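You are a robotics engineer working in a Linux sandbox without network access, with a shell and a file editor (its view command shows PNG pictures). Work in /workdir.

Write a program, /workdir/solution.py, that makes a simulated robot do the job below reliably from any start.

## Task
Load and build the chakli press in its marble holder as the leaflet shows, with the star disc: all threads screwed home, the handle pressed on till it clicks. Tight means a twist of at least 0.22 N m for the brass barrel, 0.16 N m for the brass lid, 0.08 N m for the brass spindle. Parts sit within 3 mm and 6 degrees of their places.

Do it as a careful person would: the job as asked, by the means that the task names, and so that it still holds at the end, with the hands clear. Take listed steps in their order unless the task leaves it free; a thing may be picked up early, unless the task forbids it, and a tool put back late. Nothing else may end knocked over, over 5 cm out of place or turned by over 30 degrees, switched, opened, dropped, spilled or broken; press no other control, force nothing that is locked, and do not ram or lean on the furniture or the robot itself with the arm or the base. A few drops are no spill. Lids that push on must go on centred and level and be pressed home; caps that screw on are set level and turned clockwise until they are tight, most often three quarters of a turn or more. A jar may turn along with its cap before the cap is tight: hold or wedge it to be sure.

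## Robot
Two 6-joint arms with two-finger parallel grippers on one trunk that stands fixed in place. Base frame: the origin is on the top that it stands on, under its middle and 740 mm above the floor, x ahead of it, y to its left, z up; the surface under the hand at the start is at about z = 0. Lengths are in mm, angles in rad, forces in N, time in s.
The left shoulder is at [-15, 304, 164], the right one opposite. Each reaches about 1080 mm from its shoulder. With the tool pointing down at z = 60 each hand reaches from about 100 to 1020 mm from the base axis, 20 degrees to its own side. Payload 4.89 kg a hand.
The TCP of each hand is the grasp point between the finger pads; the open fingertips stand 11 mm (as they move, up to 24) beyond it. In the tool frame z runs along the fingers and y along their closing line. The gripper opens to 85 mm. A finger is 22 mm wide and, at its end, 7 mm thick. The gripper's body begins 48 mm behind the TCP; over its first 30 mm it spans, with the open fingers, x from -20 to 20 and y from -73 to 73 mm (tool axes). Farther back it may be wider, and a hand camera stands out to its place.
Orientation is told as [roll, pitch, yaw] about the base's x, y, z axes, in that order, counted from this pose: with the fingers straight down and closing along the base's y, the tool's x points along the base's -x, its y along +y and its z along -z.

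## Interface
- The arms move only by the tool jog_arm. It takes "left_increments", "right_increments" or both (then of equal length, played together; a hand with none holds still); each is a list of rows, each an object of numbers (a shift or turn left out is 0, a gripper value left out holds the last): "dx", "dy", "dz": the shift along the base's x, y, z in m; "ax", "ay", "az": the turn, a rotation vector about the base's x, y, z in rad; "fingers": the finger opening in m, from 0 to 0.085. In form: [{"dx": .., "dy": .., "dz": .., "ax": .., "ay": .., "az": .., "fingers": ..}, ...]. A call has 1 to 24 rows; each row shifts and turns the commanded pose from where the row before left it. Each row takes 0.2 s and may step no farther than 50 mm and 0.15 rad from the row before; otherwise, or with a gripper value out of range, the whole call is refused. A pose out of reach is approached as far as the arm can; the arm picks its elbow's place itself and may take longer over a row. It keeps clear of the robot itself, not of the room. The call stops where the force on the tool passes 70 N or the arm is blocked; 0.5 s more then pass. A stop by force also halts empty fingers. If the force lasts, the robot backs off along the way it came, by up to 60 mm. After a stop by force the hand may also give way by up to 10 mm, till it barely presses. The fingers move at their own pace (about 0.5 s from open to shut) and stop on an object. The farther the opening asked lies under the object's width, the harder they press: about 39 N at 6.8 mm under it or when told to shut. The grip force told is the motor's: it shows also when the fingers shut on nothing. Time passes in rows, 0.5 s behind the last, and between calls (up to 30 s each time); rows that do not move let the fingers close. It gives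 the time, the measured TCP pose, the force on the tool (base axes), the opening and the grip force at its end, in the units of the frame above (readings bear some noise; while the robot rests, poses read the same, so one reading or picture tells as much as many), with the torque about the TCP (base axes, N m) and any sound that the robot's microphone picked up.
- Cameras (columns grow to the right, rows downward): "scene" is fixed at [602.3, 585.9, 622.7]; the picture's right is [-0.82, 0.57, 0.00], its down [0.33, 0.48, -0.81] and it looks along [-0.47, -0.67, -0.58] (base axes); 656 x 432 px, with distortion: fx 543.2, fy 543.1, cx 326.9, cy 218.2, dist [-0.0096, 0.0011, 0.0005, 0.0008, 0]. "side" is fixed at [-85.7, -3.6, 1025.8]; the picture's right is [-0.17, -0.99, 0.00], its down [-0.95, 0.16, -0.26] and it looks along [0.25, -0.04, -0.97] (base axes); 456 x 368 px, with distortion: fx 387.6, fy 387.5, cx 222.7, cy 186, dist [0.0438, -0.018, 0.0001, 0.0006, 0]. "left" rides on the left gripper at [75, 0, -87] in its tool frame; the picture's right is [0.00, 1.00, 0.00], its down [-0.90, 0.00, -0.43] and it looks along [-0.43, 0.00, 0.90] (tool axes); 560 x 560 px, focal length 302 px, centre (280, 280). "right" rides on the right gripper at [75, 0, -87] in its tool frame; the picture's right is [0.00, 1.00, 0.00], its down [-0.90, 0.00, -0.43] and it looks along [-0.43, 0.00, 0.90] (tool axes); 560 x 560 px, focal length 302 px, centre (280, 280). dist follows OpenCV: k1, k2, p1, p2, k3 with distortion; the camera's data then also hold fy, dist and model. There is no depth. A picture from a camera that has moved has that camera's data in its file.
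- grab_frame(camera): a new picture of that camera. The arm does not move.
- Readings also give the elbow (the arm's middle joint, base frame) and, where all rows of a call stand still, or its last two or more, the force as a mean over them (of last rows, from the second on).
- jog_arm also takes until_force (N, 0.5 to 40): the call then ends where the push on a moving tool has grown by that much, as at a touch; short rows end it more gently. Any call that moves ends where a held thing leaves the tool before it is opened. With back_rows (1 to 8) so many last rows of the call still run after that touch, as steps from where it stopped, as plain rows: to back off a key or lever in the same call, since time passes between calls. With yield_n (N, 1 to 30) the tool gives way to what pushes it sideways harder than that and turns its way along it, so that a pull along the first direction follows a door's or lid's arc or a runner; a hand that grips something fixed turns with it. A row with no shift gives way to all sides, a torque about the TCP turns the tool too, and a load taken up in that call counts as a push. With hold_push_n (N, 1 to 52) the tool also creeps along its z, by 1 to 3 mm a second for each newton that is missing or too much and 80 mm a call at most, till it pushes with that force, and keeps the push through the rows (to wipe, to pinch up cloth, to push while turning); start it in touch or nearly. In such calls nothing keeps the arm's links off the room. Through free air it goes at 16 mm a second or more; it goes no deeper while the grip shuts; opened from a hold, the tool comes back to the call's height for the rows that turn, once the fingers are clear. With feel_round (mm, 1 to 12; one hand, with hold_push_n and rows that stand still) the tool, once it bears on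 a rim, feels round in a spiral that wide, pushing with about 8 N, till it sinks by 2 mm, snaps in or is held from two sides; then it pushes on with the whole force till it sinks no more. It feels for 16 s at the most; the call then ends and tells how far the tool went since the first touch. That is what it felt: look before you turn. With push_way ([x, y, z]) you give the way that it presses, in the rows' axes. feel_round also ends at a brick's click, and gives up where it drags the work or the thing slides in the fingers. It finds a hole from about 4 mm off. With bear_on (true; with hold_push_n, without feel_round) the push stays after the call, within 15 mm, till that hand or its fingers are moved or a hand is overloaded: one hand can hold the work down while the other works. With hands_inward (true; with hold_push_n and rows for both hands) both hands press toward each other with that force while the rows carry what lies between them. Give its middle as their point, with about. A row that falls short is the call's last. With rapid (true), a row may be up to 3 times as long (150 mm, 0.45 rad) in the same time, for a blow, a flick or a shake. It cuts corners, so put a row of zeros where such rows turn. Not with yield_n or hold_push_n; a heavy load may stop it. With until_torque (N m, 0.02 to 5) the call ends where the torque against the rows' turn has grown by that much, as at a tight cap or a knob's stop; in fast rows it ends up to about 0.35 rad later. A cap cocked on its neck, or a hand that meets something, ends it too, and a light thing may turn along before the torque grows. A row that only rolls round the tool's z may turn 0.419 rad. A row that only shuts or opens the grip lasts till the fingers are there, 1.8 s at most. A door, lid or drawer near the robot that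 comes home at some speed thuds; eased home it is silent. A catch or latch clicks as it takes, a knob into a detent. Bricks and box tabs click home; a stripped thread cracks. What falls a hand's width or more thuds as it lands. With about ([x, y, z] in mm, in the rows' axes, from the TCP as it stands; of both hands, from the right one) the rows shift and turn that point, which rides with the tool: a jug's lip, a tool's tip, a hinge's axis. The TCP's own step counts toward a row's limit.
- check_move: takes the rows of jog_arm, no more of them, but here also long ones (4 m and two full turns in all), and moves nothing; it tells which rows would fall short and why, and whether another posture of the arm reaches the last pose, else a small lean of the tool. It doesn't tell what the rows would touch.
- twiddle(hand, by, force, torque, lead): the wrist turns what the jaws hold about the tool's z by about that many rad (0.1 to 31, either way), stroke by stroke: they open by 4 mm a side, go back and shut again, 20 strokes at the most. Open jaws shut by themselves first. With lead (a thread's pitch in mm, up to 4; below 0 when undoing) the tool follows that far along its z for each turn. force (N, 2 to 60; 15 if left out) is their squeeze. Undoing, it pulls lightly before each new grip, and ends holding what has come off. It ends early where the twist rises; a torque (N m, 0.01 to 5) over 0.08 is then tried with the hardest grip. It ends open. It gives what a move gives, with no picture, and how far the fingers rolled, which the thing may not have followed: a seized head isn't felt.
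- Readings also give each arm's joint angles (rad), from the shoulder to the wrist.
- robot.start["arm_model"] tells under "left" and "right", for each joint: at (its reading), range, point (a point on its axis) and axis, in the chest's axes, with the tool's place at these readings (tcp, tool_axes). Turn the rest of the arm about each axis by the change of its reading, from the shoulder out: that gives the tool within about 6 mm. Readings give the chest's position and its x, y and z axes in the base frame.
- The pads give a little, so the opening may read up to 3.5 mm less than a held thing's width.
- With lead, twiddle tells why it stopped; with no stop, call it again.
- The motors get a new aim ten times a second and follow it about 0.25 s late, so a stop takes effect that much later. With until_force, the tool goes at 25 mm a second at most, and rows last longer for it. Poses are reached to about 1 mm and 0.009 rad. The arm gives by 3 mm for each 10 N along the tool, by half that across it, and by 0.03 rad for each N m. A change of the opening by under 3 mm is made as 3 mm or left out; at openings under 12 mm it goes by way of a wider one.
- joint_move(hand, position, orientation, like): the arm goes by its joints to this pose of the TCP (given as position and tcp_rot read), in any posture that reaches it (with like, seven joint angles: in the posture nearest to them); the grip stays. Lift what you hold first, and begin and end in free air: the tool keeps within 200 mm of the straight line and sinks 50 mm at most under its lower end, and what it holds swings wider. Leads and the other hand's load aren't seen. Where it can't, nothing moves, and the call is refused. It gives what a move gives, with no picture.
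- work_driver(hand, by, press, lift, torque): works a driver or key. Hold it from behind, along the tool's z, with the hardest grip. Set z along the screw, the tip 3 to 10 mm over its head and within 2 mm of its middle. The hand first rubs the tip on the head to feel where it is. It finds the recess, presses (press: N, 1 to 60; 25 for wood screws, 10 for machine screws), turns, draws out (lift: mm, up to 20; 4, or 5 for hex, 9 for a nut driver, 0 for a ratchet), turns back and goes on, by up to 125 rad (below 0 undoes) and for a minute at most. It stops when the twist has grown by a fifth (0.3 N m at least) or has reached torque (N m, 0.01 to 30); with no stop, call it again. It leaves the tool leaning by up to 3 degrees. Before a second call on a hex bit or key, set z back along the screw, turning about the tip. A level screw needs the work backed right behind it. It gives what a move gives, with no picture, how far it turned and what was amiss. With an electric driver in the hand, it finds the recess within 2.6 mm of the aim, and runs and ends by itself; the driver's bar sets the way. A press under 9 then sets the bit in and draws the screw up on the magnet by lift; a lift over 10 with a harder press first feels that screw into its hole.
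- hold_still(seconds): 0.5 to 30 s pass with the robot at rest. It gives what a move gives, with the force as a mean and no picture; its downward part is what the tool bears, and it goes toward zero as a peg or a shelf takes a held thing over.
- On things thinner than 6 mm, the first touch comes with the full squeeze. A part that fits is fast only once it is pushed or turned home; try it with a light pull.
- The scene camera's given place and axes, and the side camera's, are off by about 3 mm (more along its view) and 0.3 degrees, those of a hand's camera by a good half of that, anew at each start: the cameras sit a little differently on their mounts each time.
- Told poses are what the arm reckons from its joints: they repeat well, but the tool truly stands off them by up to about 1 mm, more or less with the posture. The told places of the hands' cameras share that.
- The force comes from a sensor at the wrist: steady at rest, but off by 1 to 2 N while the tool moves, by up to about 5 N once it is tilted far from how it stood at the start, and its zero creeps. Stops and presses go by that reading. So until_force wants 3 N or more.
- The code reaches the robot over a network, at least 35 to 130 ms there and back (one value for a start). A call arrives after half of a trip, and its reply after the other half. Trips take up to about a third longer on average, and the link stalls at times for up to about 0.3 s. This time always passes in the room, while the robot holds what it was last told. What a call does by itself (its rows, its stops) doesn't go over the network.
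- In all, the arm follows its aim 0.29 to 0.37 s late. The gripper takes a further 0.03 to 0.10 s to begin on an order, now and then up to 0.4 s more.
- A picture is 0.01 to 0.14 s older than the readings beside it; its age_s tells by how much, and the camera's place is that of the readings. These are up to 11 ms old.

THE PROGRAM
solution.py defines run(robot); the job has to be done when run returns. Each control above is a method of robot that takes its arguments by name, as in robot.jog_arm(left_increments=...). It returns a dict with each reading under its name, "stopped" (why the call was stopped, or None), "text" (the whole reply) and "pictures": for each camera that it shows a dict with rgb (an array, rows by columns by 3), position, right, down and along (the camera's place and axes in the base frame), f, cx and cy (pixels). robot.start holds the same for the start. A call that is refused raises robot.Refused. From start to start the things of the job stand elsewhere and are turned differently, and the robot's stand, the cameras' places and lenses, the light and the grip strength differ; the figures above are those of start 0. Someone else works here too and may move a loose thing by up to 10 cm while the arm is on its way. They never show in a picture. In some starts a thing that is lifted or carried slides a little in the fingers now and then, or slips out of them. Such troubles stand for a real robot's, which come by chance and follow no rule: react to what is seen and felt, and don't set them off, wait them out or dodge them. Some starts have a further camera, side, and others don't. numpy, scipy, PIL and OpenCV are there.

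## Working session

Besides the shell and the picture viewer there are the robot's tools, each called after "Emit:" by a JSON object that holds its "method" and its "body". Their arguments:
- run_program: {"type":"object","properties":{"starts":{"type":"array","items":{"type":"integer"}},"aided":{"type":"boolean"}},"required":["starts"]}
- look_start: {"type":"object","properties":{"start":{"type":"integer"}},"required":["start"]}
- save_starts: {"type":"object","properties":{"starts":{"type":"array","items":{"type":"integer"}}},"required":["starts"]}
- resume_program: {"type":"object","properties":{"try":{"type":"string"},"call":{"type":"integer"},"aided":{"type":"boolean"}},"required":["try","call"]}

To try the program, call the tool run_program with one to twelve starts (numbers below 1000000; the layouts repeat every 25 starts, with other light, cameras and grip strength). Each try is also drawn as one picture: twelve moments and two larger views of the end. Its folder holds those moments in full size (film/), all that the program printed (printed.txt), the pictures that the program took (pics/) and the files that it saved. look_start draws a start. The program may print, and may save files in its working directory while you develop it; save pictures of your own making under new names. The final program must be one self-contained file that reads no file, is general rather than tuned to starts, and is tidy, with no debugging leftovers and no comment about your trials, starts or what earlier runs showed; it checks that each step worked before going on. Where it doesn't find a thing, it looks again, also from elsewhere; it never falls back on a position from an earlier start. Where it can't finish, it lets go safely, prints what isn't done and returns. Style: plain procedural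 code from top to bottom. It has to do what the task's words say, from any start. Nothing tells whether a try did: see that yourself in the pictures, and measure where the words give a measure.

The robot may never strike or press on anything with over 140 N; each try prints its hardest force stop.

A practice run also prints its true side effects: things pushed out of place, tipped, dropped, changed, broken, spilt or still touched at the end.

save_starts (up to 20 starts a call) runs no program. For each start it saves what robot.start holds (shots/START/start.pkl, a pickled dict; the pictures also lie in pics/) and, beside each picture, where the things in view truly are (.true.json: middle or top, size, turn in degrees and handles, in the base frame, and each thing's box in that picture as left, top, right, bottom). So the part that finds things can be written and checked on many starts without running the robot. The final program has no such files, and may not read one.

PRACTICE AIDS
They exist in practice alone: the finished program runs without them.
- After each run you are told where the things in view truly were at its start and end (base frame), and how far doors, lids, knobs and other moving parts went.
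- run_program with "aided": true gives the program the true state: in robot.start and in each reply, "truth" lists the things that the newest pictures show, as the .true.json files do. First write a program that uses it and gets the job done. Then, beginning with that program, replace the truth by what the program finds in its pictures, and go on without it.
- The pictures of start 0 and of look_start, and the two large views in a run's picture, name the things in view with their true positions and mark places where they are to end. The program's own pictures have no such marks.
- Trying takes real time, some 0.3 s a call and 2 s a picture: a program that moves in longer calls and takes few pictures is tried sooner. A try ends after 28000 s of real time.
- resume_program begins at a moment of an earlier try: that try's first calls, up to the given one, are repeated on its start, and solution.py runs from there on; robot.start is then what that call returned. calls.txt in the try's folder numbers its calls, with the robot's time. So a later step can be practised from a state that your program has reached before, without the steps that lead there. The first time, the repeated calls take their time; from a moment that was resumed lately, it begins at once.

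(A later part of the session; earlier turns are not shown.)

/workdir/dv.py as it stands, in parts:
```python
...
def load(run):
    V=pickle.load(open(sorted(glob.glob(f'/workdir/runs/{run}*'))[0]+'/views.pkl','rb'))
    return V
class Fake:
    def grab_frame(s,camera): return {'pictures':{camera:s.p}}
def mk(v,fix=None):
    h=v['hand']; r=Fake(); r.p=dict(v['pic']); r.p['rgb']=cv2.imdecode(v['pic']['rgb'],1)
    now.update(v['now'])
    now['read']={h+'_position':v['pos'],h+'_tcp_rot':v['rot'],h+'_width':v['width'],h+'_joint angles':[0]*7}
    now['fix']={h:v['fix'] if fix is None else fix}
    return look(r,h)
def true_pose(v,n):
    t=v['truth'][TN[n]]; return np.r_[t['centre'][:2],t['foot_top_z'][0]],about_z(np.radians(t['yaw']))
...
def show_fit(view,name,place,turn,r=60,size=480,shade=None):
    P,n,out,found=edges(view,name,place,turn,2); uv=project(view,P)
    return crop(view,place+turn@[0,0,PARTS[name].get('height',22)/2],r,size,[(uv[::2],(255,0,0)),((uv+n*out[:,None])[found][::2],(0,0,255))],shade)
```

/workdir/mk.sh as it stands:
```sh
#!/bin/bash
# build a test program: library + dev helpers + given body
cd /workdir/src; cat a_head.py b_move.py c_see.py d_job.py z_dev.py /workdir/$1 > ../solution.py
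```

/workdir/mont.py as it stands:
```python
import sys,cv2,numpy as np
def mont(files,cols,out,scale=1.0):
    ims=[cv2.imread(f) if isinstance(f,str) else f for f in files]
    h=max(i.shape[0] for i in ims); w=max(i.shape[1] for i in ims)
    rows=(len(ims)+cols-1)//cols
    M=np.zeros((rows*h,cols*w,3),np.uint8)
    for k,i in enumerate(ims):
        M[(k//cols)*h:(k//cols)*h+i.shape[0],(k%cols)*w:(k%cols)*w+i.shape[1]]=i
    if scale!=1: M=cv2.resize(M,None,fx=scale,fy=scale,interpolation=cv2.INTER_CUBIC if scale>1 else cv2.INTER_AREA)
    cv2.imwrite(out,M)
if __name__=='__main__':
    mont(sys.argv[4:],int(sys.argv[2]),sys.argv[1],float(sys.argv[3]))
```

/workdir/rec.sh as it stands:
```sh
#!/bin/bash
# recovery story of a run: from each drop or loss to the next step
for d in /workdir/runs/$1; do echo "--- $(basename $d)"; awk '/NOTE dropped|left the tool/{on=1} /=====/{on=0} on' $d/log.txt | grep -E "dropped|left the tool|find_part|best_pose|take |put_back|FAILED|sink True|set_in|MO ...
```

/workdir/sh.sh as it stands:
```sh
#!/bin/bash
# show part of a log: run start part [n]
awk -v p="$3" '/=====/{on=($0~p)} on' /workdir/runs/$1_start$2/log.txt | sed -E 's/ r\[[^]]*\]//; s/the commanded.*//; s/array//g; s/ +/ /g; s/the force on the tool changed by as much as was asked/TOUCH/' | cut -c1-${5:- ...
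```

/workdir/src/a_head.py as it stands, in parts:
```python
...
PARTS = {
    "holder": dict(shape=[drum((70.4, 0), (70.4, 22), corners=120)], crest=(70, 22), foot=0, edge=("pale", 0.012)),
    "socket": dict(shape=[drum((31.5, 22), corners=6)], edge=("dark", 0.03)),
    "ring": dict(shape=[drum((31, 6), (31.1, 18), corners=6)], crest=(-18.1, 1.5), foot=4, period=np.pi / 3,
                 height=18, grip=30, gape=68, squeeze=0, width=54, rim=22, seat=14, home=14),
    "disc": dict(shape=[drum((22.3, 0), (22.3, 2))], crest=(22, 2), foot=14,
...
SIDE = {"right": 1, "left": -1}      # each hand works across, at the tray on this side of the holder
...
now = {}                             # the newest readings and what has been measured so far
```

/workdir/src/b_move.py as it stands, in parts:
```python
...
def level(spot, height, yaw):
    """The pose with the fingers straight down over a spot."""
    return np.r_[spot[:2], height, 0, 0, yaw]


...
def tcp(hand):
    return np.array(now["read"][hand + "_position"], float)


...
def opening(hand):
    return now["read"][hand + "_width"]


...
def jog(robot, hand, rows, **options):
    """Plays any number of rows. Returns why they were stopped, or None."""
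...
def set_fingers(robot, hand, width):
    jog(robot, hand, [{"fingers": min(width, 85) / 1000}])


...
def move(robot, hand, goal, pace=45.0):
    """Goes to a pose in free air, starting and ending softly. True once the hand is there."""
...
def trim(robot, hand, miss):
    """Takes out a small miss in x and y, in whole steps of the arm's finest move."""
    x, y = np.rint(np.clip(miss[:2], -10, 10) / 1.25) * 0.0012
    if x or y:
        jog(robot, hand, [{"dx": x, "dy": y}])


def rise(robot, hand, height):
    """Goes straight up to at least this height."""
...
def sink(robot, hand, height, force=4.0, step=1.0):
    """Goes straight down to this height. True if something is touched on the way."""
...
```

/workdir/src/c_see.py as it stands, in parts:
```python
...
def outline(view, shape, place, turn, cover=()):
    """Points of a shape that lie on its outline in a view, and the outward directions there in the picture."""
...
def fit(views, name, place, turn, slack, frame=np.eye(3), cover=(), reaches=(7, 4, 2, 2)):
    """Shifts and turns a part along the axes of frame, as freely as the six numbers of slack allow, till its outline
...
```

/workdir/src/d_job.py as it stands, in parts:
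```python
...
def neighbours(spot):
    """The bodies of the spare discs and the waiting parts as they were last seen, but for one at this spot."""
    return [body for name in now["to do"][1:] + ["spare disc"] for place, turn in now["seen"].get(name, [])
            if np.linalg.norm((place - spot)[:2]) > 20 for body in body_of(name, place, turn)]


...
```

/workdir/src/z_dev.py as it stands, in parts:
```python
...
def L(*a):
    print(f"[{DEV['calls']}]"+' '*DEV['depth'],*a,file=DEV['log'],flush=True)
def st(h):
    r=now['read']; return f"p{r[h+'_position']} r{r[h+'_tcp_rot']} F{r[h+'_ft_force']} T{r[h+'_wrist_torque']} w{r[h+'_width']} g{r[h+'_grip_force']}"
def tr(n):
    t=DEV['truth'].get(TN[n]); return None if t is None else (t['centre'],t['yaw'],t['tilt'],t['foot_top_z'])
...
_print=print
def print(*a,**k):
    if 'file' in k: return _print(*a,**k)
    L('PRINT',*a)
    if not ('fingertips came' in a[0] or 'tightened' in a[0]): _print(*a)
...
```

```bash
cd /workdir && for s in 89 91 92 93 96 97; do ./rec.sh 042_start$s 12 170; done
```

```text
--- 042_start89
[38] jog 6 {'dz': 0.0177} p[219.4, 263.8, 121.7] w0.0 g25.7 the held thing left the tool; 
[50] NOTE dropped ring ([220, 265, 13], -85, 0, [4, 22])
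[55] find_part ring [221, 264.5, 13] TRUE ([220, 265, 13], -85, 0, [4, 22])
[74] find_part ring [221.7, 264.8, 13] TRUE ([221, 265, 13], -85, 0, [4, 22])
[81] take ring (([ 0.44, 0. , -29.5 ]), 0.0) p[221.7, 264.3, 33.5] w54.0 g30.3 TRUE (([ 0.71, 0.69, -29.5 ]), 0)
[90] sink True to 43.1 p[179.3, 7.9, 50] w54.0 g30.6
[91] set_in True foot [178.62 8.6 14.6 ] axis [179.27 8.08] [179.27 8.08]
[96] sink True to 50.3 p[179.2, 8.4, 53.8] w44.8 g0.0
[119] NOTE dropped disc ([123, 146, 10], -97, 14, [3, 17])
[134] find_part disc [123.6, 145.6, 11.4] axis [0. 0.25 0.97] tilt 14 TRUE ([123, 146, 10], -97, 14, [3, 17])
[135] best_pose [123.57 145.72 23.87 0. 0. 2.67] 
[139] sink True to 23.9 p[123.7, 146.2, 33.1] w58.0 g0.0
--- 042_start91
[42] NOTE dropped ring ([178, 237, 13], -88, 0, [4, 22])
[57] find_part ring [178.1, 238.6, 13] TRUE ([178, 237, 13], -88, 0, [4, 22])
[73] find_part ring [178.3, 238.9, 13] TRUE ([178, 237, 13], -88, 0, [4, 22])
[93] find_part ring [179.1, 238.7, 13] TRUE ([179, 237, 13], -88, 0, [4, 22])
[114] find_part ring [179.6, 238.5, 13] TRUE ([179, 237, 13], -88, 0, [4, 22])
[134] find_part ring [180.9, 238.9, 13] TRUE ([180, 237, 13], -88, 0, [4, 22])
[138] take ring None p[180.5, 238.2, 47.6] w68.5 g0.0 TRUE (([ -1.11, 0.63, -43.6 ]), 0)
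[140] PRINT Stopped at the ring: it could not be found or gripped. Not done: ring, disc, barrel, dough, piston, lid, spindle, handle.
--- 042_start92
[42] NOTE dropped ring ([195, 247, 13], 134, 180, [4, 22])
[57] find_part ring [195, 246.1, 13] TRUE ([195, 247, 13], 134, 180, [4, 22])
[64] take ring (([ -0.58, -0. , -30.3 ]), 0.0) p[194.8, 246.7, 34.3] w54.1 g29.2 TRUE (([ 0.3, -0. , -30.3]), 180)
[73] sink True to 43.1 p[168.4, 4.9, 44.5] w54.1 g29.5
[73] set_in True foot [168.54 4.46 14.2 ] axis [168.91 4.69] [168.91 4.69]
[78] sink True to 50.3 p[169.1, 4.8, 54.2] w44.7 g0.1
--- 042_start93
[42] NOTE dropped ring ([204, 81, 9], -86, 0, [0, 18])
[60] find_part ring [203.6, 79.8, 9] TRUE ([204, 81, 9], -86, 0, [0, 18])
[68] take ring (([ -0.64, 0. , -29.99]), 0.0) p[204.1, 80.4, 30] w53.9 g38.8 TRUE (([ 0.46, -0.83, -30.01]), 0)
[78] sink True to 43.1 p[181.5, -21.5, 50.3] w53.9 g38.5
[79] set_in True foot [181.67 -22.13 14. ] axis [181.57 -22.8 ] [181.57 -22.8 ]
[84] sink True to 50.3 p[181.9, -22.9, 53.5] w44.3 g0.1
[106] NOTE dropped disc ([156, 188, 5], -99, 0, [4, 6])
[121] find_part disc [155, 186.5, 5] TRUE ([156, 188, 5], -99, 0, [4, 6])
[122] best_pose [155. 186.48 22.5 0. 0. 0.47] 
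[126] sink True to 22.5 p[154.9, 186.8, 27.3] w57.7 g0.0
[138] find_part disc [155, 186.6, 5] TRUE ([156, 188, 5], -99, 0, [4, 6])
[139] best_pose [154.98 186.64 22.5 0. 0. 2.27] 
--- 042_start96
[42] NOTE dropped ring ([158, 221, 31], -153, 90, [-9, 72])
[62] find_part ring NOTE off None TRUE ([158, 221, 31], -153, 90, [-9, 72])
[62] take ring None p[219.9, 205.4, 279.3] w67.9 g0.0 TRUE (([ 14.93, 61.82, -257.36]), 90)
[63] PRINT Stopped at the ring: it could not be found or gripped. Not done: ring, disc, barrel, dough, piston, lid, spindle, handle.
--- 042_start97
[74] NOTE dropped disc ([93, 192, 5], -90, 0, [4, 6])
[89] find_part disc [92, 190.9, 5] TRUE ([93, 192, 5], -90, 0, [4, 6])
[90] best_pose [ 92.02 190.92 22.5 0. 0. 0.47] 
[94] sink True to 22.5 p[91.6, 191.5, 33.5] w58.1 g0.1
[106] find_part disc [92, 190.8, 5] TRUE ([93, 192, 5], -90, 0, [4, 6])
[107] best_pose [ 92.05 190.84 22.5 0. 0. 1.22] 
[114] sink True to 22.5 p[91.5, 191, 23.3] w58.4 g1.1
[129] find_part disc [91.9, 192.6, 5] TRUE ([93, 193, 5], -90, 0, [4, 6])
[130] best_pose [ 91.94 192.6 22.5 0. 0. 1.22] 
[136] sink True to 22.5 p[91.7, 192.6, 23.3] w58.4 g1.6
[137] !!MOVED disc tray [118, 227, 7] -90.0 -> [116, 229, 7] -90.0 0 [0, 14]
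[151] find_part disc [91.7, 193.9, 5] TRUE ([93, 194, 5], -90, 0, [4, 6])
```

```bash
cd /workdir && grep -hE "NOTE dropped" runs/042_start*/log.txt | cut -c1-120; for s in 90; do ./rec.sh 042_start$s 60 170 | tail -42; done
```

```text
[50]    NOTE dropped ring ([220.0, 265.0, 13.0], -85.0, 0, [4.0, 22.0])
[119]  NOTE dropped disc ([123.0, 146.0, 10.0], -97.0, 14, [3.0, 17.0])
[43]  NOTE dropped ring ([242.0, 260.0, 13.0], -89.0, 0, [4.0, 22.0])
[103]  NOTE dropped disc ([169.0, 147.0, 11.0], -90.0, 17, [4.0, 19.0])
[360]  NOTE dropped piston ([181.0, -112.0, 20.0], -91.0, 31, [-1.0, 40.0])
[667]  NOTE dropped handle ([153.0, -232.0, 13.0], -102.0, 180, [4.0, 22.0])
[42]  NOTE dropped ring ([178.0, 237.0, 13.0], -88.0, 0, [4.0, 22.0])
[42]  NOTE dropped ring ([195.0, 247.0, 13.0], 134.0, 180, [4.0, 22.0])
[42]  NOTE dropped ring ([204.0, 81.0, 9.0], -86.0, 0, [0.0, 18.0])
[106]  NOTE dropped disc ([156.0, 188.0, 5.0], -99.0, 0, [4.0, 6.0])
[42]  NOTE dropped ring ([213.0, 124.0, 20.0], -87.0, 23, [-1.0, 40.0])
[135]  NOTE dropped disc ([136.0, 224.0, 15.0], -86.0, 0, [14.0, 16.0])
[344]  NOTE dropped piston ([182.0, -183.0, 16.0], -99.0, 0, [4.0, 28.0])
[408]  NOTE dropped lid ([185.0, -201.0, 16.0], -96.0, 0, [4.0, 28.0])
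[43]  NOTE dropped ring ([179.0, 150.0, 19.0], -98.0, 13, [2.0, 36.0])
[289]  NOTE dropped piston ([190.0, -184.0, 16.0], -88.0, 0, [4.0, 28.0])
[352]  NOTE dropped lid ([168.0, -126.0, 21.0], -96.0, 22, [-1.0, 43.0])
[579]  NOTE dropped handle ([120.0, -218.0, 13.0], -89.0, 0, [4.0, 22.0])
[42]  NOTE dropped ring ([158.0, 221.0, 31.0], -153.0, 90, [-9.0, 72.0])
[74]  NOTE dropped disc ([93.0, 192.0, 5.0], -90.0, 0, [4.0, 6.0])
[42]  NOTE dropped ring ([178.0, 254.0, 13.0], -91.0, 0, [4.0, 22.0])
[262]  NOTE dropped piston ([143.0, -185.0, 16.0], -90.0, 0, [4.0, 28.0])
[326]  NOTE dropped lid ([149.0, -97.0, 12.0], -90.0, 0, [0.0, 24.0])
[545]  NOTE dropped handle ([117.0, -121.0, 17.0], -87.0, 18, [-3.0, 38.0])
[173] take disc (([ -0.69, -0. , -14.34]), -0.451) p[167.8, 148.9, 26.3] w42.9 g22.5 TRUE (([ 0.25, -0.04, -15.3 ]), 18)
[178] best_pose [138.79 222.16 27.75 0.28 -0.14 1.07] 
[185] sink True to 22.7 p[138.9, 222.6, 33.7] w42.4 g22.5
[190] put_back NOTE disc ([136, 226, 15], -54, 0, [14, 16])
[202] find_part disc [135.7, 227.4, 15] TRUE ([136, 226, 15], -54, 0, [14, 16])
[209] take disc (([ -0.47, -0. , -18.7 ]), -1.569) p[135.2, 227.9, 32.7] w43.5 g25.7 TRUE (([ -1.86, 0.16, -18.7 ]), 0)
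[218] set_in True foot [182.59 7.32 36.5 ] axis [182.33 7.38] [182.33 7.38]
[223] sink True to 39.5 p[182.6, 8, 43] w0.0 g34.0
[360] NOTE dropped piston ([181, -112, 20], -91, 31, [-1, 40])
[375] find_part piston [180.7, -109.4, 21.9] axis [0.02 0.57 0.82] tilt 35 TRUE ([181, -112, 20], -91, 31, [-1, 40])
[376] best_pose [ 180.82 -104.29 43.31 0. 0. -2.27] 
[380] sink True to 43.3 p[181.5, -104.4, 47.6] w36.0 g0.0
[392] find_part piston [180.8, -106.8, 21.6] axis [0.05 0.54 0.84] tilt 33 TRUE ([181, -109, 19], -93, 27, [-1, 39])
[393] best_pose [ 181.19 -101.98 43.17 0. 0. -0.87] 
[397] sink True to 43.2 p[181.3, -102.2, 47.7] w36.0 g0.0
[409] find_part piston NOTE off [181, -106.7, 22.2] axis [0.06 0.54 0.84] tilt 33 TRUE ([181, -109, 19], -93, 27, [-1, 39])
[410] best_pose [ 181.49 -101.87 42.76 0. 0. -3.12] 
[414] sink True to 42.8 p[181.5, -102.3, 47.4] w35.5 g0.0
[426] find_part piston NOTE off [180.6, -105.6, 22.3] axis [0.01 0.51 0.86] tilt 31 TRUE ([181, -108, 19], -93, 26, [-1, 38])
[432] take piston (([ 10.75, -0. , -34.65]), 1.539) p[180.7, -101.2, 46.7] w16.0 g41.6 TRUE (([ 6.99, 0.27, -39.65]), 26)
[445] sink True to 34.2 p[178.3, -177.4, 44.8] w16.0 g41.8
[450] put_back NOTE piston ([179, -169, 16], -98, 0, [4, 28])
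[462] find_part piston [178.8, -168.3, 16] TRUE ([179, -169, 16], -98, 0, [4, 28])
[471] take piston (([ 0.05, 0. , -38.3 ]), 1.567) p[177.8, -168.3, 42.3] w15.7 g41.3 TRUE (([ 0.75, 0.07, -38.3 ]), 0)
[480] set_in True foot [183.3 7.88 90.3 ] axis [182.85 7.89] [182.85 7.89]
[665] jog 9 {'dx': 0.0056, 'dy': 0.0099, 'dz': -0, 'ax': -0.0001, 'ay': 0.0001, 'az': 0.0001} p[100.5, -214, 233.7] w0.0 g33.6 the held thing left the tool; 
[667] NOTE dropped handle ([153, -232, 13], -102, 180, [4, 22])
[667] move FAILED [182.81 -67.65 233.4 0. 0. -1.57] p[100.7, -213.8, 233.7] w0.0 g33.9
[689] find_part handle [151.9, -231, 13] TRUE ([153, -232, 13], -102, 180, [4, 22])
[697] take handle (([ -0.03, 0. , -28.3 ]), 3.141) p[151.9, -231.1, 32.3] w22.1 g41.8 TRUE (([ 0.92, 0.37, -28.3 ]), 179)
[706] sink True to 200.8 p[182.4, 7.1, 214.3] w22.1 g41.9
[709] set_in False foot [182.7 6.98 186.2 ] axis [182.68 7.67] [182.68 7.67]
[718] sink True to 200.8 p[183, 7.1, 214.5] w22.1 g42.3
[721] set_in False foot [184.06 5.93 186.4 ] axis [182.7 7.66] [184.06 5.93]
[732] sink True to 200.8 p[183.2, 8, 214.4] w22.1 g41.9
[735] set_in False foot [183.19 7.89 186.1 ] axis [182.87 7.38] [182.87 7.38]
[744] sink True to 200.8 p[183.4, 7.3, 214.5] w22.1 g41.7
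[747] set_in False foot [184.24 6.58 186.1 ] axis [182.72 7.29] [182.72 7.29]
[759] sink True to 27.3 p[99.4, -217, 32.2] w22.1 g41.8
[764] put_back NOTE handle ([100, -218, 13], -94, 180, [4, 22])
[776] find_part handle [99.3, -216.9, 13] TRUE ([100, -218, 13], -94, 180, [4, 22])
[784] take handle (([ 0.33, -0. , -27.7 ]), 3.14) p[99.7, -216.5, 31.7] w22.1 g41.8 TRUE (([ 1.44, 0.41, -27.7 ]), 180)
```

```bash
cd /workdir && ./sh.sh 042 91 ring 22 190 | tail -12; ./sh.sh 042 97 disc 50 190 | grep -vE "sightings" | sed -n 6,30p;  ./sh.sh 042 93 disc 70 190 | grep -vE "sightings" | sed -n 8,30p
```

```text
[50] sightings ring [(0.95, [178.1, 239.0, 5.3], 0), (0.94, [178.1, 239.0, 5.3], 0), (0.7, [179.1, 240.3, -2.2], 0)] TRUE ([178.0, 237.0, 13.0], -88.0, 0, [4.0, 22.0])
[57] sightings ring [(0.98, [178.1, 238.6, 4.2], 0), (0.98, [178.1, 238.6, 4.2], 0), (0.56, [178.3, 238.5, 0.2], 0)] TRUE ([178.0, 237.0, 13.0], -88.0, 0, [4.0, 22.0])
[57] find_part ring [178.1, 238.6, 13.0] yaw -27.8 TRUE ([178.0, 237.0, 13.0], -88.0, 0, [4.0, 22.0])
[66] sightings ring [(0.95, [178.0, 238.6, 5.0], 0), (0.95, [178.0, 238.6, 5.0], 0), (0.71, [179.0, 239.8, -2.0], 0)] TRUE ([178.0, 237.0, 13.0], -88.0, 0, [4.0, 22.0])
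[73] sightings ring [(0.98, [178.4, 238.9, 3.8], 0), (0.98, [178.4, 238.9, 3.8], 0), (0.54, [178.6, 238.8, -0.9], 0)] TRUE ([178.0, 237.0, 13.0], -88.0, 0, [4.0, 22.0])
[73] find_part ring [178.3, 238.9, 13.0] yaw 32.1 TRUE ([178.0, 237.0, 13.0], -88.0, 0, [4.0, 22.0])
[78] sink False to 34.0 p[178.4, 239.5, 34.2] F[0.0, 0.0, 0.1] T[-0.01, 0.0, 0.01] w68.5 g0.0
[80] seen_sag NOTE ring None TRUE (([ -2.52, -0.47, -30.3 ]), 0)
[86] sightings ring [(0.97, [179.1, 238.8, 4.1], 0), (0.97, [179.1, 238.8, 4.2], 0), (0.68, [180.1, 240.2, -4.5], 0)] TRUE ([179.0, 237.0, 13.0], -88.0, 0, [4.0, 22.0])
[93] sightings ring [(0.98, [179.1, 238.7, 4.2], 0), (0.98, [179.1, 238.7, 4.2], 0), (0.52, [179.4, 238.6, -0.9], 0)] TRUE ([179.0, 237.0, 13.0], -88.0, 0, [4.0, 22.0])
[93] find_part ring [179.1, 238.7, 13.0] yaw -27.8 TRUE ([179.0, 237.0, 13.0], -88.0, 0, [4.0, 22.0])
[99] sink False to 34.0 p[179.1, 238.5, 33.6] F[0.2, 0.0, 0.2] T[-0.01, 0.05, 0.01] w68.5 g0.0
[72] jog 9 {'dx': 0.0052, 'dy': -0.0083, 'ay': -0.0001, 'az': -0.0} p[146.7, 102.7, 135.2] F[-0.4, 0.7, 0.2] T[-0.11, -0.08, 0.0] w38.1 g0.0 None thud
[74] NOTE dropped disc ([93.0, 192.0, 5.0], -90.0, 0, [4.0, 6.0])
[75] follow_slide False NOTE slide disc foot0 [ -0.05 -0. -18.7 ] foot [ -0.05 -0. -18.7 ] TRUE (([ 88.64, 53.93, -131.55]), 0) p[146.6, 102.8, 135.3] F[-0.2, 1.2, 0.0] T[-0.18, -0.06, 0.01]
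[89] find_part disc [92.0, 190.9, 5.0] yaw -0.0 TRUE ([93.0, 192.0, 5.0], -90.0, 0, [4.0, 6.0])
[90] best_pose [ 92.02 190.92 22.5 0. 0. 0.47] clear [-7, -10, 1, -9, -6, -12, 11, -12, 13]
[94] jog 5 {'dz': -0.0025} p[91.6, 191.5, 33.5] F[-0.3, -0.2, 1.7] T[-0.02, 0.06, 0.03] w58.1 g0.1 TOUCH; 
[94] sink True to 22.5 p[91.6, 191.5, 33.5] F[-0.3, -0.2, 1.7] T[-0.02, 0.06, 0.03] w58.1 g0.1
[106] find_part disc [92.0, 190.8, 5.0] yaw -0.0 TRUE ([93.0, 192.0, 5.0], -90.0, 0, [4.0, 6.0])
[107] best_pose [ 92.05 190.84 22.5 0. 0. 1.22] clear [-7, -10, 1, -9, -6, -12, 11, -12, 13]
[114] sink True to 22.5 p[91.5, 191.0, 23.3] F[-1.1, -1.4, 7.8] T[-0.09, -0.1, -0.03] w58.4 g1.1
[129] find_part disc [91.9, 192.6, 5.0] yaw -0.0 TRUE ([93.0, 193.0, 5.0], -90.0, 0, [4.0, 6.0])
[130] best_pose [ 91.94 192.6 22.5 0. 0. 1.22] clear [-7, -11, 2, -10, -5, -13, 10, -13, 13]
[136] sink True to 22.5 p[91.7, 192.6, 23.3] F[-2.6, 0.3, 7.8] T[-0.21, 0.02, -0.02] w58.4 g1.6
[137] !!MOVED disc tray [118.0, 227.0, 7.0] -90.0 -> [116.0, 229.0, 7.0] -90.0 0 [0.0, 14.0]
[151] find_part disc [91.7, 193.9, 5.0] yaw -0.0 TRUE ([93.0, 194.0, 5.0], -90.0, 0, [4.0, 6.0])
[152] best_pose [ 91.73 193.91 22.5 0. 0. 1.22] clear [-7, -10, 2, -9, -5, -12, 10, -12, 13]
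[158] sink True to 22.5 p[91.3, 193.8, 23.4] F[-1.0, -1.8, 7.9] T[-0.12, -0.03, -0.03] w58.4 g1.1
[173] find_part disc [91.7, 195.1, 5.0] yaw -0.0 TRUE ([93.0, 195.0, 5.0], -90.0, 0, [4.0, 6.0])
[174] best_pose [ 91.74 195.1 22.5 0. 0. 1.22] clear [-6, -10, 3, -9, -5, -13, 10, -13, 13]
[181] sink True to 22.5 p[91.6, 195.6, 23.3] F[-1.0, -1.1, 7.8] T[-0.22, -0.08, -0.01] w58.8 g1.1
[183] take disc None p[92.4, 196.6, 28.8] F[-0.5, -0.1, -0.6] T[0.01, -0.04, -0.02] w58.1 g0.1 TRUE (([ -0.48, -0.75, -24.8 ]), 0)
[186] PRINT Stopped at the disc: it could not be found or gripped. Not done: disc, barrel, dough, piston, lid, spindle, handle.
[186] END t 212.3
[122] best_pose [155. 186.48 22.5 0. 0. 0.47] clear [-6, -10, -5, -3, -10, -11, 4, -11, 17]
[126] jog 5 {'dz': -0.0025} p[154.9, 186.8, 27.3] F[-0.1, -0.6, 0.6] T[0.05, 0.0, 0.01] w57.7 g0.0 TOUCH; 
[126] sink True to 22.5 p[154.9, 186.8, 27.3] F[-0.1, -0.6, 0.6] T[0.05, 0.0, 0.01] w57.7 g0.0
[138] find_part disc [155.0, 186.6, 5.0] yaw 0.0 TRUE ([156.0, 188.0, 5.0], -99.0, 0, [4.0, 6.0])
[139] best_pose [154.98 186.64 22.5 0. 0. 2.27] clear [-6, -10, -4, -3, -10, -11, 4, -11, 18]
[144] !!MOVED ribbon disc [101.0, 180.0, 15.0] -96.0 -> [108.0, 179.0, 19.0] -98.0 41 [2.0, 37.0]
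[144] jog 5 {'dz': -0.0026} p[154.8, 186.8, 25.6] F[0.4, -0.6, 2.0] T[0.01, 0.02, 0.04] w58.0 g0.0 TOUCH; 
[144] sink True to 22.5 p[154.8, 186.8, 25.6] F[0.4, -0.6, 2.0] T[0.01, 0.02, 0.04] w58.0 g0.0
[145] !!MOVED ribbon disc [108.0, 179.0, 19.0] -98.0 -> [111.0, 180.0, 16.0] -90.0 31 [3.0, 29.0]
[147] !!MOVED ribbon disc [110.0, 179.0, 17.0] -99.0 -> [112.0, 178.0, 14.0] -99.0 24 [4.0, 24.0]
[159] find_part disc [153.5, 185.4, 5.0] yaw -0.0 TRUE ([154.0, 187.0, 5.0], -99.0, 0, [4.0, 6.0])
[160] best_pose [153.5 185.37 22.5 0. 0. 1.22] clear [-10, -10, -8, -9, -10, -11, 6, -11, 9]
[162] !!MOVED brass barrel [236.0, 177.0, 47.0] -96.0 -> [239.0, 177.0, 47.0] -96.0 1 [4.0, 90.0]
[164] !!MOVED ribbon disc [114.0, 178.0, 14.0] -99.0 -> [114.0, 178.0, 16.0] -93.0 30 [0.0, 31.0]
[164] jog 5 {'dz': -0.0025} p[153.7, 186.0, 31.2] F[0.7, 0.4, 2.0] T[0.04, 0.0, -0.01] w57.7 g0.1 TOUCH; 
[164] sink True to 22.5 p[153.7, 186.0, 31.2] F[0.7, 0.4, 2.0] T[0.04, 0.0, -0.01] w57.7 g0.1
[165] !!MOVED ribbon disc [114.0, 178.0, 16.0] -93.0 -> [114.0, 178.0, 14.0] -95.0 25 [4.0, 24.0]
[176] find_part disc [155.2, 185.7, 5.0] yaw 0.0 TRUE ([156.0, 187.0, 5.0], -99.0, 0, [4.0, 6.0])
[177] best_pose [155.23 185.73 22.5 0. 0. 2.27] clear [-10, -11, -7, -10, -9, -11, 7, -11, 9]
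[181] jog 5 {'dz': -0.0025} p[155.6, 186.0, 29.4] F[0.1, -0.3, 2.1] T[-0.03, 0.04, 0.03] w58.0 g0.3 TOUCH; 
[181] sink True to 22.5 p[155.6, 186.0, 29.4] F[0.1, -0.3, 2.1] T[-0.03, 0.04, 0.03] w58.0 g0.3
[193] find_part disc [155.2, 185.7, 5.0] yaw 0.0 TRUE ([156.0, 187.0, 5.0], -99.0, 0, [4.0, 6.0])
[194] best_pose [155.22 185.73 22.5 0. 0. 0.47] clear [-10, -11, -7, -10, -8, -11, 7, -11, 9]
```

```bash
cd /workdir && python3 - <<'EOF'
import glob,re
rows=[]
for d in sorted(glob.glob('runs/0[234]*_start*')):
    try: L=open(d+'/log.txt').read().split('\n')
    except: continue
    if any('NOTE plan' in l for l in L): continue
    part=None
    for i,l in enumerate(L):
        m=re.search(r'===== (\w+)',l)
        if m: part=m.group(1)
        if 'left the tool' in l:
            j=re.search(r"jog (\d+) (\{[^}]*\}) p(\[[^]]*\])",l)
            nxt=next((x for x in L[i:] if 'find_part' in x),'')
            t=re.search(r'TRUE (.*)',nxt)
            print(d[5:],part,j and (j.group(1),j.group(2)[:28],j.group(3)), 'thud' in l, t and t.group(1)[:50].replace('.0',''))
EOF
```

```text
020_start3 dough ('1', "{'fingers': 0.035}", '[213.7, -189.9, 67.7]') False None
020_start3 dough ('6', "{'dz': 0.02}", '[213.7, -190.0, 83.2]') False None
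024_start14 lid ('6', "{'dz': 0.02}", '[159.9, -271.8, 135.2]') False None
024_start5 ring ('5', "{'dy': 0.0075, 'ax': -0.013,", '[173.7, 54.0, 137.8]') True None
024_start9 dough ('1', "{'fingers': 0.0315}", '[197.4, -170.4, 67.6]') False None
026_start9 None ('1', "{'fingers': 0.033}", '[197.2, -170.5, 67.4]') False None
026_start9 None ('1', "{'fingers': 0.032}", '[197.1, -170.5, 67.4]') False None
026_start9 None ('1', "{'fingers': 0.031}", '[197.1, -170.5, 67.6]') False None
026_start9 None ('1', "{'fingers': 0.03}", '[197.3, -170.5, 68.1]') False None
026_start9 None ('1', "{'fingers': 0.03}", '[197.2, -170.6, 68.4]') False None
027_start9 None ('1', "{'fingers': 0.033}", '[197.1, -170.7, 67.7]') False None
027_start9 None ('1', "{'fingers': 0.031}", '[197.1, -170.7, 67.4]') False None
028_start13 None ('1', "{'dz': -0.0005}", '[197.4, -171.7, 67.7]') False None
028_start13 None ('1', "{'fingers': 0.035}", '[197.5, -171.1, 67.7]') False None
028_start13 None ('1', "{'fingers': 0.0345}", '[197.5, -171.2, 67.8]') False None
028_start13 None ('1', "{'fingers': 0.0345}", '[197.6, -171.3, 68.0]') False None
028_start13 None ('1', "{'fingers': 0.034}", '[197.7, -171.1, 68.5]') False None
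028_start13 None ('1', "{'fingers': 0.0335}", '[197.7, -171.2, 68.2]') False None
028_start2 None ('1', "{'fingers': 0.034}", '[264.5, -183.2, 67.9]') False None
028_start5 None ('1', "{'fingers': 0.0325}", '[236.0, -172.4, 67.4]') False None
028_start9 None ('1', "{'fingers': 0.035}", '[197.9, -170.3, 67.3]') False None
028_start9 None ('1', "{'fingers': 0.034}", '[197.9, -170.5, 67.0]') False None
028_start9 None ('1', "{'fingers': 0.033}", '[197.9, -170.5, 66.6]') False None
029_start5 ring ('6', "{'dz': 0.0177}", '[234.9, 266.5, 111.9]') False ([234, 266, 13], -87, 0, [4, 22])
030_start16 None ('1', "{'fingers': 0.0355}", '[212.2, -179.4, 67.3]') False ([133, -172, 16], -95, 0, [4, 28])
031_start26 piston ('6', "{'dz': 0.02}", '[182.3, -169.8, 104.6]') False ([184, -171, 16], -94, 0, [4, 28])
031_start29 lid ('6', "{'dz': 0.02}", '[125.8, -263.3, 130.2]') False ([125, -262, 16], -94, 0, [4, 28])
031_start33 ring ('6', "{'dz': 0.0177}", '[179.7, 268.6, 140.9]') True ([173, 269, 13], -104, 0, [4, 22])
031_start36 barrel ('4', "{'dz': 0.0138}", '[224.2, 194.8, 134.6]') False ([223, 195, 47], -89, 0, [4, 89])
034_start41 ring ('6', "{'dz': 0.0177}", '[182.5, 265.4, 108.5]') False ([181, 265, 13], -88, 0, [4, 22])
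034_start41 piston ('6', "{'dz': 0.02}", '[133.3, -172.0, 115.5]') False ([130, -171, 16], -104, 0, [4, 28])
034_start44 disc ('6', "{'dz': 0.017}", '[135.4, 224.6, 98.8]') False ([135, 223, 15], -87, 0, [14, 16])
034_start44 handle ('10', "{'dz': 0.0202}", '[159.0, -237.1, 136.3]') False ([142, -235, 13], -97, 0, [4, 22])
034_start44 handle ('10', "{'dz': 0.0202}", '[143.2, -234.7, 152.5]') False ([167, -234, 13], -87, 0, [4, 22])
034_start46 handle ('10', "{'dz': 0.0202}", '[56.8, -214.7, 146.8]') False ([76, -217, 13], -103, 0, [4, 22])
034_start48 disc ('6', "{'dz': 0.0171}", '[69.9, 226.4, 134.2]') False ([73, 227, 15], -91, 0, [14, 16])
034_start48 piston ('6', "{'dz': 0.02}", '[141.0, -184.6, 149.9]') False ([141, -185, 16], -90, 0, [4, 28])
034_start50 barrel ('5', "{'dx': -0.0054, 'dy': -0.010", '[180.9, 77.8, 134.9]') False ([122, 84, 22], -77, 90, [-4, 49])
035_start50 barrel ('4', "{'dz': 0.0138}", '[236.8, 178.6, 134.8]') False ([220, 204, 251], -169, 179, [208, 294
040_start66 lid ('6', "{'dz': 0.02}", '[122.6, -260.7, 115.1]') False ([123, -261, 16], -95, 0, [4, 28])
040_start73 dough ('6', "{'dz': 0.02}", '[220.8, -184.9, 185.8]') False ([221, -181, 32], -90, 0, [4, 60])
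```

```bash
cd /workdir && cat > t11.py <<'EOF'
from dv import *
V=load('042_start91')
ims=[]
for v in V:
    if v['tag']=='take' and v['call']>50 and len(ims)<4:
        view=mk(v); now['seen']={k:x for k,x in now['seen'].items()}
        p,t=true_pose(v,'ring'); p=p+[0,1.5,0]
        cov=neighbours(p)
        print(v['call'],v['pos'],v['rot'],[round(fit([view],'ring',p,t,[3,3,0,0,0,0.03],cover=c)[2],2) for c in ((),cov)],len(outline(view,PARTS['ring']['shape'],p,t,cov)[0]))
        ims.append(show_fit(view,'ring',p,t,r=170,size=340))
mont.mont(ims,4,'v/m.png')
EOF
python3 t11.py
```

```text
61 [178.3, 238.6, 48.2] [0.002, -0.002, 1.611] [np.float64(0.35), np.float64(0.57)] 66
77 [178.5, 239.4, 48.5] [0.0, 0.0, 1.606] [np.float64(0.36), np.float64(0.6)] 78
80 [178.4, 239.5, 34.3] [-0.002, 0.0, 1.606] [np.float64(0.13), 0.0] 0
97 [178.9, 238.6, 48.2] [0.002, 0.0, 1.611] [np.float64(0.38), np.float64(0.63)] 66
```

View /workdir/v/m.png

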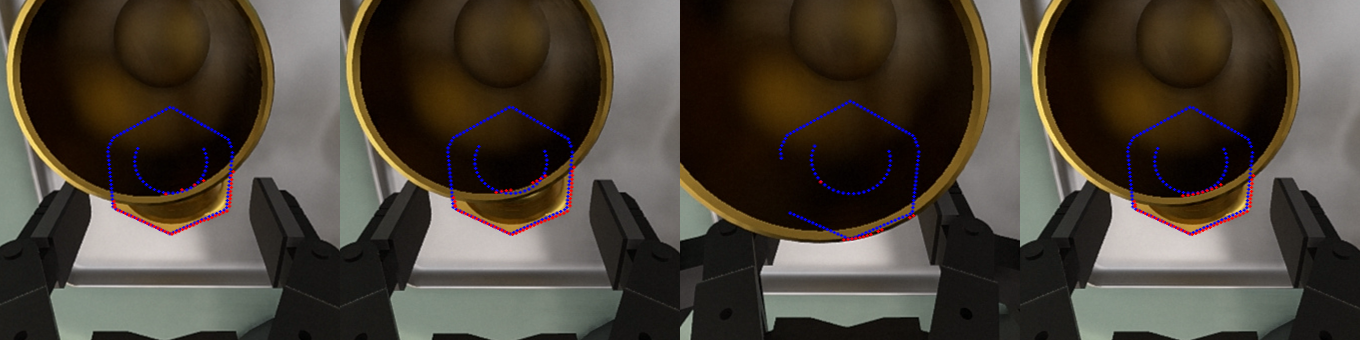

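```bash
cd /workdir && cat > tb.py <<'EOF'

def _run(robot):
    now.update({"read": robot.start, "to do": [], "fix": {hand: np.zeros(6) for hand in SIDE},"holder": np.array([147.0, 27.0, 0.0]), "top": 32, "carry": None, "seen": {}, "from": {}})
    h='right'
    off=None
    def centre():
        robot.grab_frame(camera='right'); return np.array(tr('disc')[0][:2])+[-1,-1]
    for mode in ('light','light0','push2','push5','push12'):
        rise(robot,h,60); set_fingers(robot,h,58); c=centre()
        yaw=1.22
        move(robot,h,level(c,40,yaw)); trim(robot,h,c-tcp(h)[:2])
        set_fingers(robot,h,50)
        sink(robot,h,20,force=3)
        s0=st(h)
        if mode=='light': set_fingers(robot,h,38)
        elif mode=='light0': set_fingers(robot,h,0)
        else: jog(robot,h,[{},{},{},{'fingers':0.038},{},{},{},{}],hold_push_n=float(mode[4:]),push_way=[0,0,-1])
        s1=st(h)
        jog(robot,h,[{'dz':0.004}]*2); centre()
        _print(mode,s0,'\n   ',s1,'\n   ',opening(h),tr('disc'))
        jog(robot,h,[{'dz':-0.003}]*2); set_fingers(robot,h,58)
EOF
./mk.sh tb.py
```

```text
(no output)
```

Emit:
{"method": "resume_program", "body": {"try": "042_start97", "call": 114, "aided": true}}

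```text
start 97: the program ran to its end; ended at 206 s after 55 calls; force stops 1, the hardest at 70 N; side effects: press barrel is still touched; picture: runs/043_start97/film.png
truly, at the start (base frame, mm): marble holder middle [147.0, 28.0, 11.0], turned -107.0 degrees; brass ring middle [180.0, 269.0, 13.0], turned -90.0 degrees; star disc middle [71.0, 227.0, 15.0], turned -90.0 degrees; chilled dough log middle [218.0, -184.0, 32.0], turned -98.0 degrees; brass piston middle [142.0, -173.0, 16.0], turned -98.0 degrees; brass barrel middle [180.0, 182.0, 47.0], turned -90.0 degrees; brass lid middle [126.0, -261.0, 16.0], turned -98.0 degrees; brass spindle middle [204.0, -276.0, 45.0], turned -98.0 degrees; wooden handle middle [57.0, -209.0, 13.0], turned -98.0 degrees; press leaflet middle [424.0, -17.0, 133.0], turned -86.0 degrees; spindle tray middle [137.0, -220.0, 13.0], turned -98.0 degrees
truly, at the end (base frame, mm): marble holder middle [147.0, 28.0, 11.0], turned -107.0 degrees; brass ring middle [147.0, 27.0, 23.0], turned -106.0 degrees; star disc middle [95.0, 193.0, 5.0], turned -91.0 degrees; chilled dough log middle [218.0, -184.0, 32.0], turned -98.0 degrees; brass piston middle [142.0, -173.0, 16.0], turned -98.0 degrees; brass barrel middle [182.0, 183.0, 47.0], turned -89.0 degrees; brass lid middle [126.0, -261.0, 16.0], turned -98.0 degrees; brass spindle middle [204.0, -276.0, 45.0], turned -98.0 degrees; wooden handle middle [57.0, -209.0, 13.0], turned -98.0 degrees; disc tray middle [120.0, 228.0, 7.0], turned -90.0 degrees; ribbon disc middle [47.0, 173.0, 15.0], turned -89.0 degrees; sev disc middle [48.0, 283.0, 15.0], turned -90.0 degrees; press leaflet middle [424.0, -17.0, 133.0], turned -86.0 degrees;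 spindle tray middle [137.0, -220.0, 13.0], turned -98.0 degrees
light p[92.3, 191.2, 25.3] r[0.003, 0.002, 1.215] F[-0.1, 0.7, 0.9] T[-0.1, -0.01, -0.01] w50.0 g0.1 
    p[92.9, 191.9, 28.6] r[0.0, -0.002, 1.215] F[1.5, 0.5, 7.3] T[-0.24, 0.0, -0.03] w38.5 g1.2 
    38.1 ([93.0, 191.0, 5.0], -90.0, 0, [4.0, 6.0])
light0 p[92.4, 189.8, 25.5] r[0.0, 0.0, 1.223] F[0.6, -0.1, 0.5] T[0.0, 0.14, -0.01] w50.0 g0.1 
    p[92.8, 190.9, 30.5] r[-0.002, -0.005, 1.223] F[-0.1, -1.8, 12.1] T[-0.01, 0.18, 0.03] w11.2 g5.7 
    0.0 ([95.0, 191.0, 5.0], -91.0, 0, [4.0, 6.0])
push2 p[93.4, 190.0, 30.8] r[-0.003, 0.004, 1.222] F[-0.3, -0.1, -0.6] T[-0.02, 0.0, -0.01] w50.0 g0.1 
    p[94.1, 189.8, 29.0] r[0.0, 0.002, 1.221] F[-0.3, 0.1, 2.3] T[0.0, -0.03, 0.01] w38.1 g0.1 
    38.1 ([95.0, 191.0, 5.0], -91.0, 0, [4.0, 6.0])
push5 p[93.9, 190.3, 25.3] r[-0.005, 0.0, 1.222] F[-0.3, 1.0, 0.5] T[-0.15, -0.01, -0.01] w50.0 g0.1 
    p[94.2, 190.8, 28.6] r[0.0, -0.005, 1.222] F[-0.9, 2.0, 5.0] T[-0.04, 0.0, -0.02] w38.1 g0.8 
    38.1 ([95.0, 192.0, 5.0], -91.0, 0, [4.0, 6.0])
push12 p[93.9, 191.2, 27.2] r[-0.005, -0.004, 1.22] F[-0.7, 0.5, -0.3] T[-0.1, -0.06, -0.01] w50.0 g0.1 
    p[94.4, 192.1, 28.6] r[-0.002, -0.007, 1.222] F[1.0, 2.5, 13.2] T[-0.18, 0.0, 0.01] w38.5 g3.0 
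    37.4 ([95.0, 192.0, 5.0], -91.0, 0, [4.0, 6.0])
```

```bash
cd /workdir && cat > tb.py <<'EOF'

def _run(robot):
    now.update({"read": robot.start, "to do": [], "fix": {hand: np.zeros(6) for hand in SIDE},"holder": np.array([187.0, -12.0, 0.0]), "top": 32, "carry": None, "seen": {}, "from": {}})
    h='right'
    def centre():
        robot.grab_frame(camera='right'); return np.array(tr('disc')[0][:2])+[-1.5,0]
    rise(robot,h,60); move(robot,h,level([200,275],60,1.57)); move(robot,h,level([200,275],29,1.57)); set_fingers(robot,h,58)
    for mode in ('plain','light','slow','push2','push5','push12','push25'):
        rise(robot,h,45); set_fingers(robot,h,58); c=centre()
        yaw=1.57
        move(robot,h,level(c,40,yaw)); trim(robot,h,c-tcp(h)[:2])
        if mode!='plain': set_fingers(robot,h,49)
        sink(robot,h,22.5 if mode=='plain' else 20,force=6 if mode=='plain' else 3)
        s0=st(h)
        if mode in('light','plain'): set_fingers(robot,h,38)
        elif mode=='slow':
            for w in (46,43): set_fingers(robot,h,w)
        else: jog(robot,h,[{},{},{},{},{},{'fingers':0.038},{},{},{},{}],hold_push_n=float(mode[4:]),push_way=[0,0,-1])
        s1=st(h)
        jog(robot,h,[{'dz':0.004}]*3); centre()
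        _print(mode,s0,'\n   ',s1,'\n   ',opening(h),tr('disc'))
        jog(robot,h,[{'dz':-0.003}]*2); set_fingers(robot,h,58)
EOF
./mk.sh tb.py
```

```text
(no output)
```

Emit:
{"method": "resume_program", "body": {"try": "040_start76", "call": 72, "aided": true}}

```text
start 76: the program ran to its end; ended at 215 s after 82 calls; force stops 0; side effects: none; picture: runs/044_start76/film.png
truly, at the start (base frame, mm): marble holder middle [189.0, -9.0, 11.0], turned -58.0 degrees; brass ring middle [241.0, 273.0, 13.0], turned -88.0 degrees; star disc middle [133.0, 227.0, 15.0], turned -88.0 degrees; chilled dough log middle [260.0, -174.0, 32.0], turned -92.0 degrees; brass piston middle [183.0, -171.0, 16.0], turned -92.0 degrees; brass barrel middle [244.0, 186.0, 47.0], turned -88.0 degrees; brass lid middle [176.0, -261.0, 16.0], turned -92.0 degrees; brass spindle middle [256.0, -267.0, 45.0], turned -92.0 degrees; wooden handle middle [103.0, -216.0, 13.0], turned -92.0 degrees; press leaflet middle [455.0, 19.0, 133.0], turned -94.0 degrees; spindle tray middle [183.0, -219.0, 13.0], turned -92.0 degrees
truly, at the end (base frame, mm): marble holder middle [187.0, -12.0, 11.0], turned -58.0 degrees; brass ring middle [187.0, -13.0, 23.0], turned -119.0 degrees; star disc middle [196.0, 273.0, 5.0], turned -86.0 degrees; chilled dough log middle [260.0, -174.0, 32.0], turned -92.0 degrees; brass piston middle [183.0, -171.0, 16.0], turned -92.0 degrees; brass barrel middle [251.0, 187.0, 47.0], turned -89.0 degrees; brass lid middle [176.0, -261.0, 16.0], turned -92.0 degrees; brass spindle middle [256.0, -267.0, 45.0], turned -92.0 degrees; wooden handle middle [103.0, -216.0, 13.0], turned -92.0 degrees; disc tray middle [188.0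, 230.0, 7.0], turned -89.0 degrees; sev disc middle [113.0, 283.0, 15.0], turned -88.0 degrees; ribbon disc middle [117.0, 173.0, 15.0], turned -89.0 degrees; napkin middle [315.0, 493.0, 20.0], its own corners [[324.0, 507.0, 1.0], [218.0, 437.0, 3.0], [215.0, 533.0, 8.0], [319.0, 468.0, 54.0]], 19% lying open; press leaflet middle [455.0, 19.0, 133.0], turned -94.0 degrees
plain p[197.6, 273.3, 22.6] r[0.005, -0.002, 1.571] F[-1.4, -0.6, 2.0] T[0.04, -0.2, 0.02] w58.1 g0.8 
    p[198.2, 274.3, 27.5] r[0.002, -0.005, 1.571] F[0.3, -0.7, 11.8] T[0.02, -0.14, 0.01] w38.9 g2.8 
    38.1 ([198.0, 274.0, 5.0], -87.0, 0, [4.0, 6.0])
light p[197.0, 274.0, 24.4] r[-0.003, -0.002, 1.571] F[-0.9, -0.4, 1.7] T[0.03, -0.14, 0.0] w49.1 g0.0 
    p[196.2, 274.6, 27.9] r[-0.003, -0.003, 1.571] F[-0.9, -0.5, 8.0] T[-0.01, -0.12, 0.02] w38.3 g0.6 
    38.1 ([197.0, 274.0, 5.0], -87.0, 0, [4.0, 6.0])
slow p[195.5, 274.2, 24.3] r[0.005, 0.007, 1.571] F[-1.0, -0.3, 1.1] T[0.0, -0.16, 0.02] w49.1 g0.1 
    p[195.7, 274.4, 25.4] r[0.004, 0.007, 1.571] F[0.4, -0.3, 3.2] T[-0.01, 0.05, -0.01] w43.5 g1.6 
    43.2 ([196.0, 274.0, 5.0], -87.0, 0, [4.0, 6.0])
push2 p[194.8, 273.9, 24.5] r[-0.005, -0.002, 1.569] F[-0.7, -0.3, 1.3] T[0.02, -0.08, 0.01] w49.1 g0.1 
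    p[194.7, 274.2, 27.7] r[-0.003, -0.002, 1.571] F[-0.9, -1.1, 3.2] T[0.06, -0.09, 0.01] w38.3 g0.2 
    38.3 ([196.0, 274.0, 5.0], -86.0, 0, [4.0, 6.0])
push5 p[194.8, 274.3, 24.4] r[0.003, -0.002, 1.571] F[-1.2, -0.9, 1.3] T[0.11, -0.19, 0.01] w49.1 g0.0 
    p[194.9, 275.0, 28.1] r[0.0, -0.005, 1.569] F[-1.5, 0.5, 4.8] T[0.13, -0.15, 0.01] w35.9 g0.8 
    38.9 ([196.0, 274.0, 5.0], -86.0, 0, [4.0, 6.0])
push12 p[194.0, 274.0, 24.3] r[0.0, -0.002, 1.569] F[-1.0, -0.6, 0.8] T[0.09, -0.12, 0.01] w48.9 g0.3 
    p[194.8, 275.1, 27.7] r[0.0, -0.007, 1.569] F[0.5, -1.1, 12.7] T[-0.01, -0.08, 0.01] w38.1 g3.2 
    37.3 ([196.0, 274.0, 5.0], -86.0, 0, [4.0, 6.0])
push25 p[194.6, 273.9, 24.3] r[0.002, -0.003, 1.569] F[-1.2, 0.0, 1.8] T[-0.04, -0.19, 0.01] w49.1 g0.0 
    p[194.9, 275.7, 27.3] r[-0.004, -0.011, 1.569] F[-0.5, -1.9, 23.6] T[0.03, 0.07, 0.04] w39.7 g6.4 
    38.1 ([196.0, 273.0, 5.0], -86.0, 0, [4.0, 6.0])
```

```bash
cd /workdir && P=runs/041_start82/pics; ls $P | grep left.png | tr -d '\n' | sed 's/_left.png/ /g'; echo; python3 mont.py v/m.png 10 0.25 $(ls $P/*_left.png | sed -n 7,66p)
```

```text
000 194 196 200 202 208 212 214 219 225 230 232 243 247 249 254 259 263 266 280 286 288 294 297 306 312 315 317 323 328 338 344 346 348 353 357 361 364 433 437 439 444 447 451 453 513 519 521 527 531 535 538 
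```

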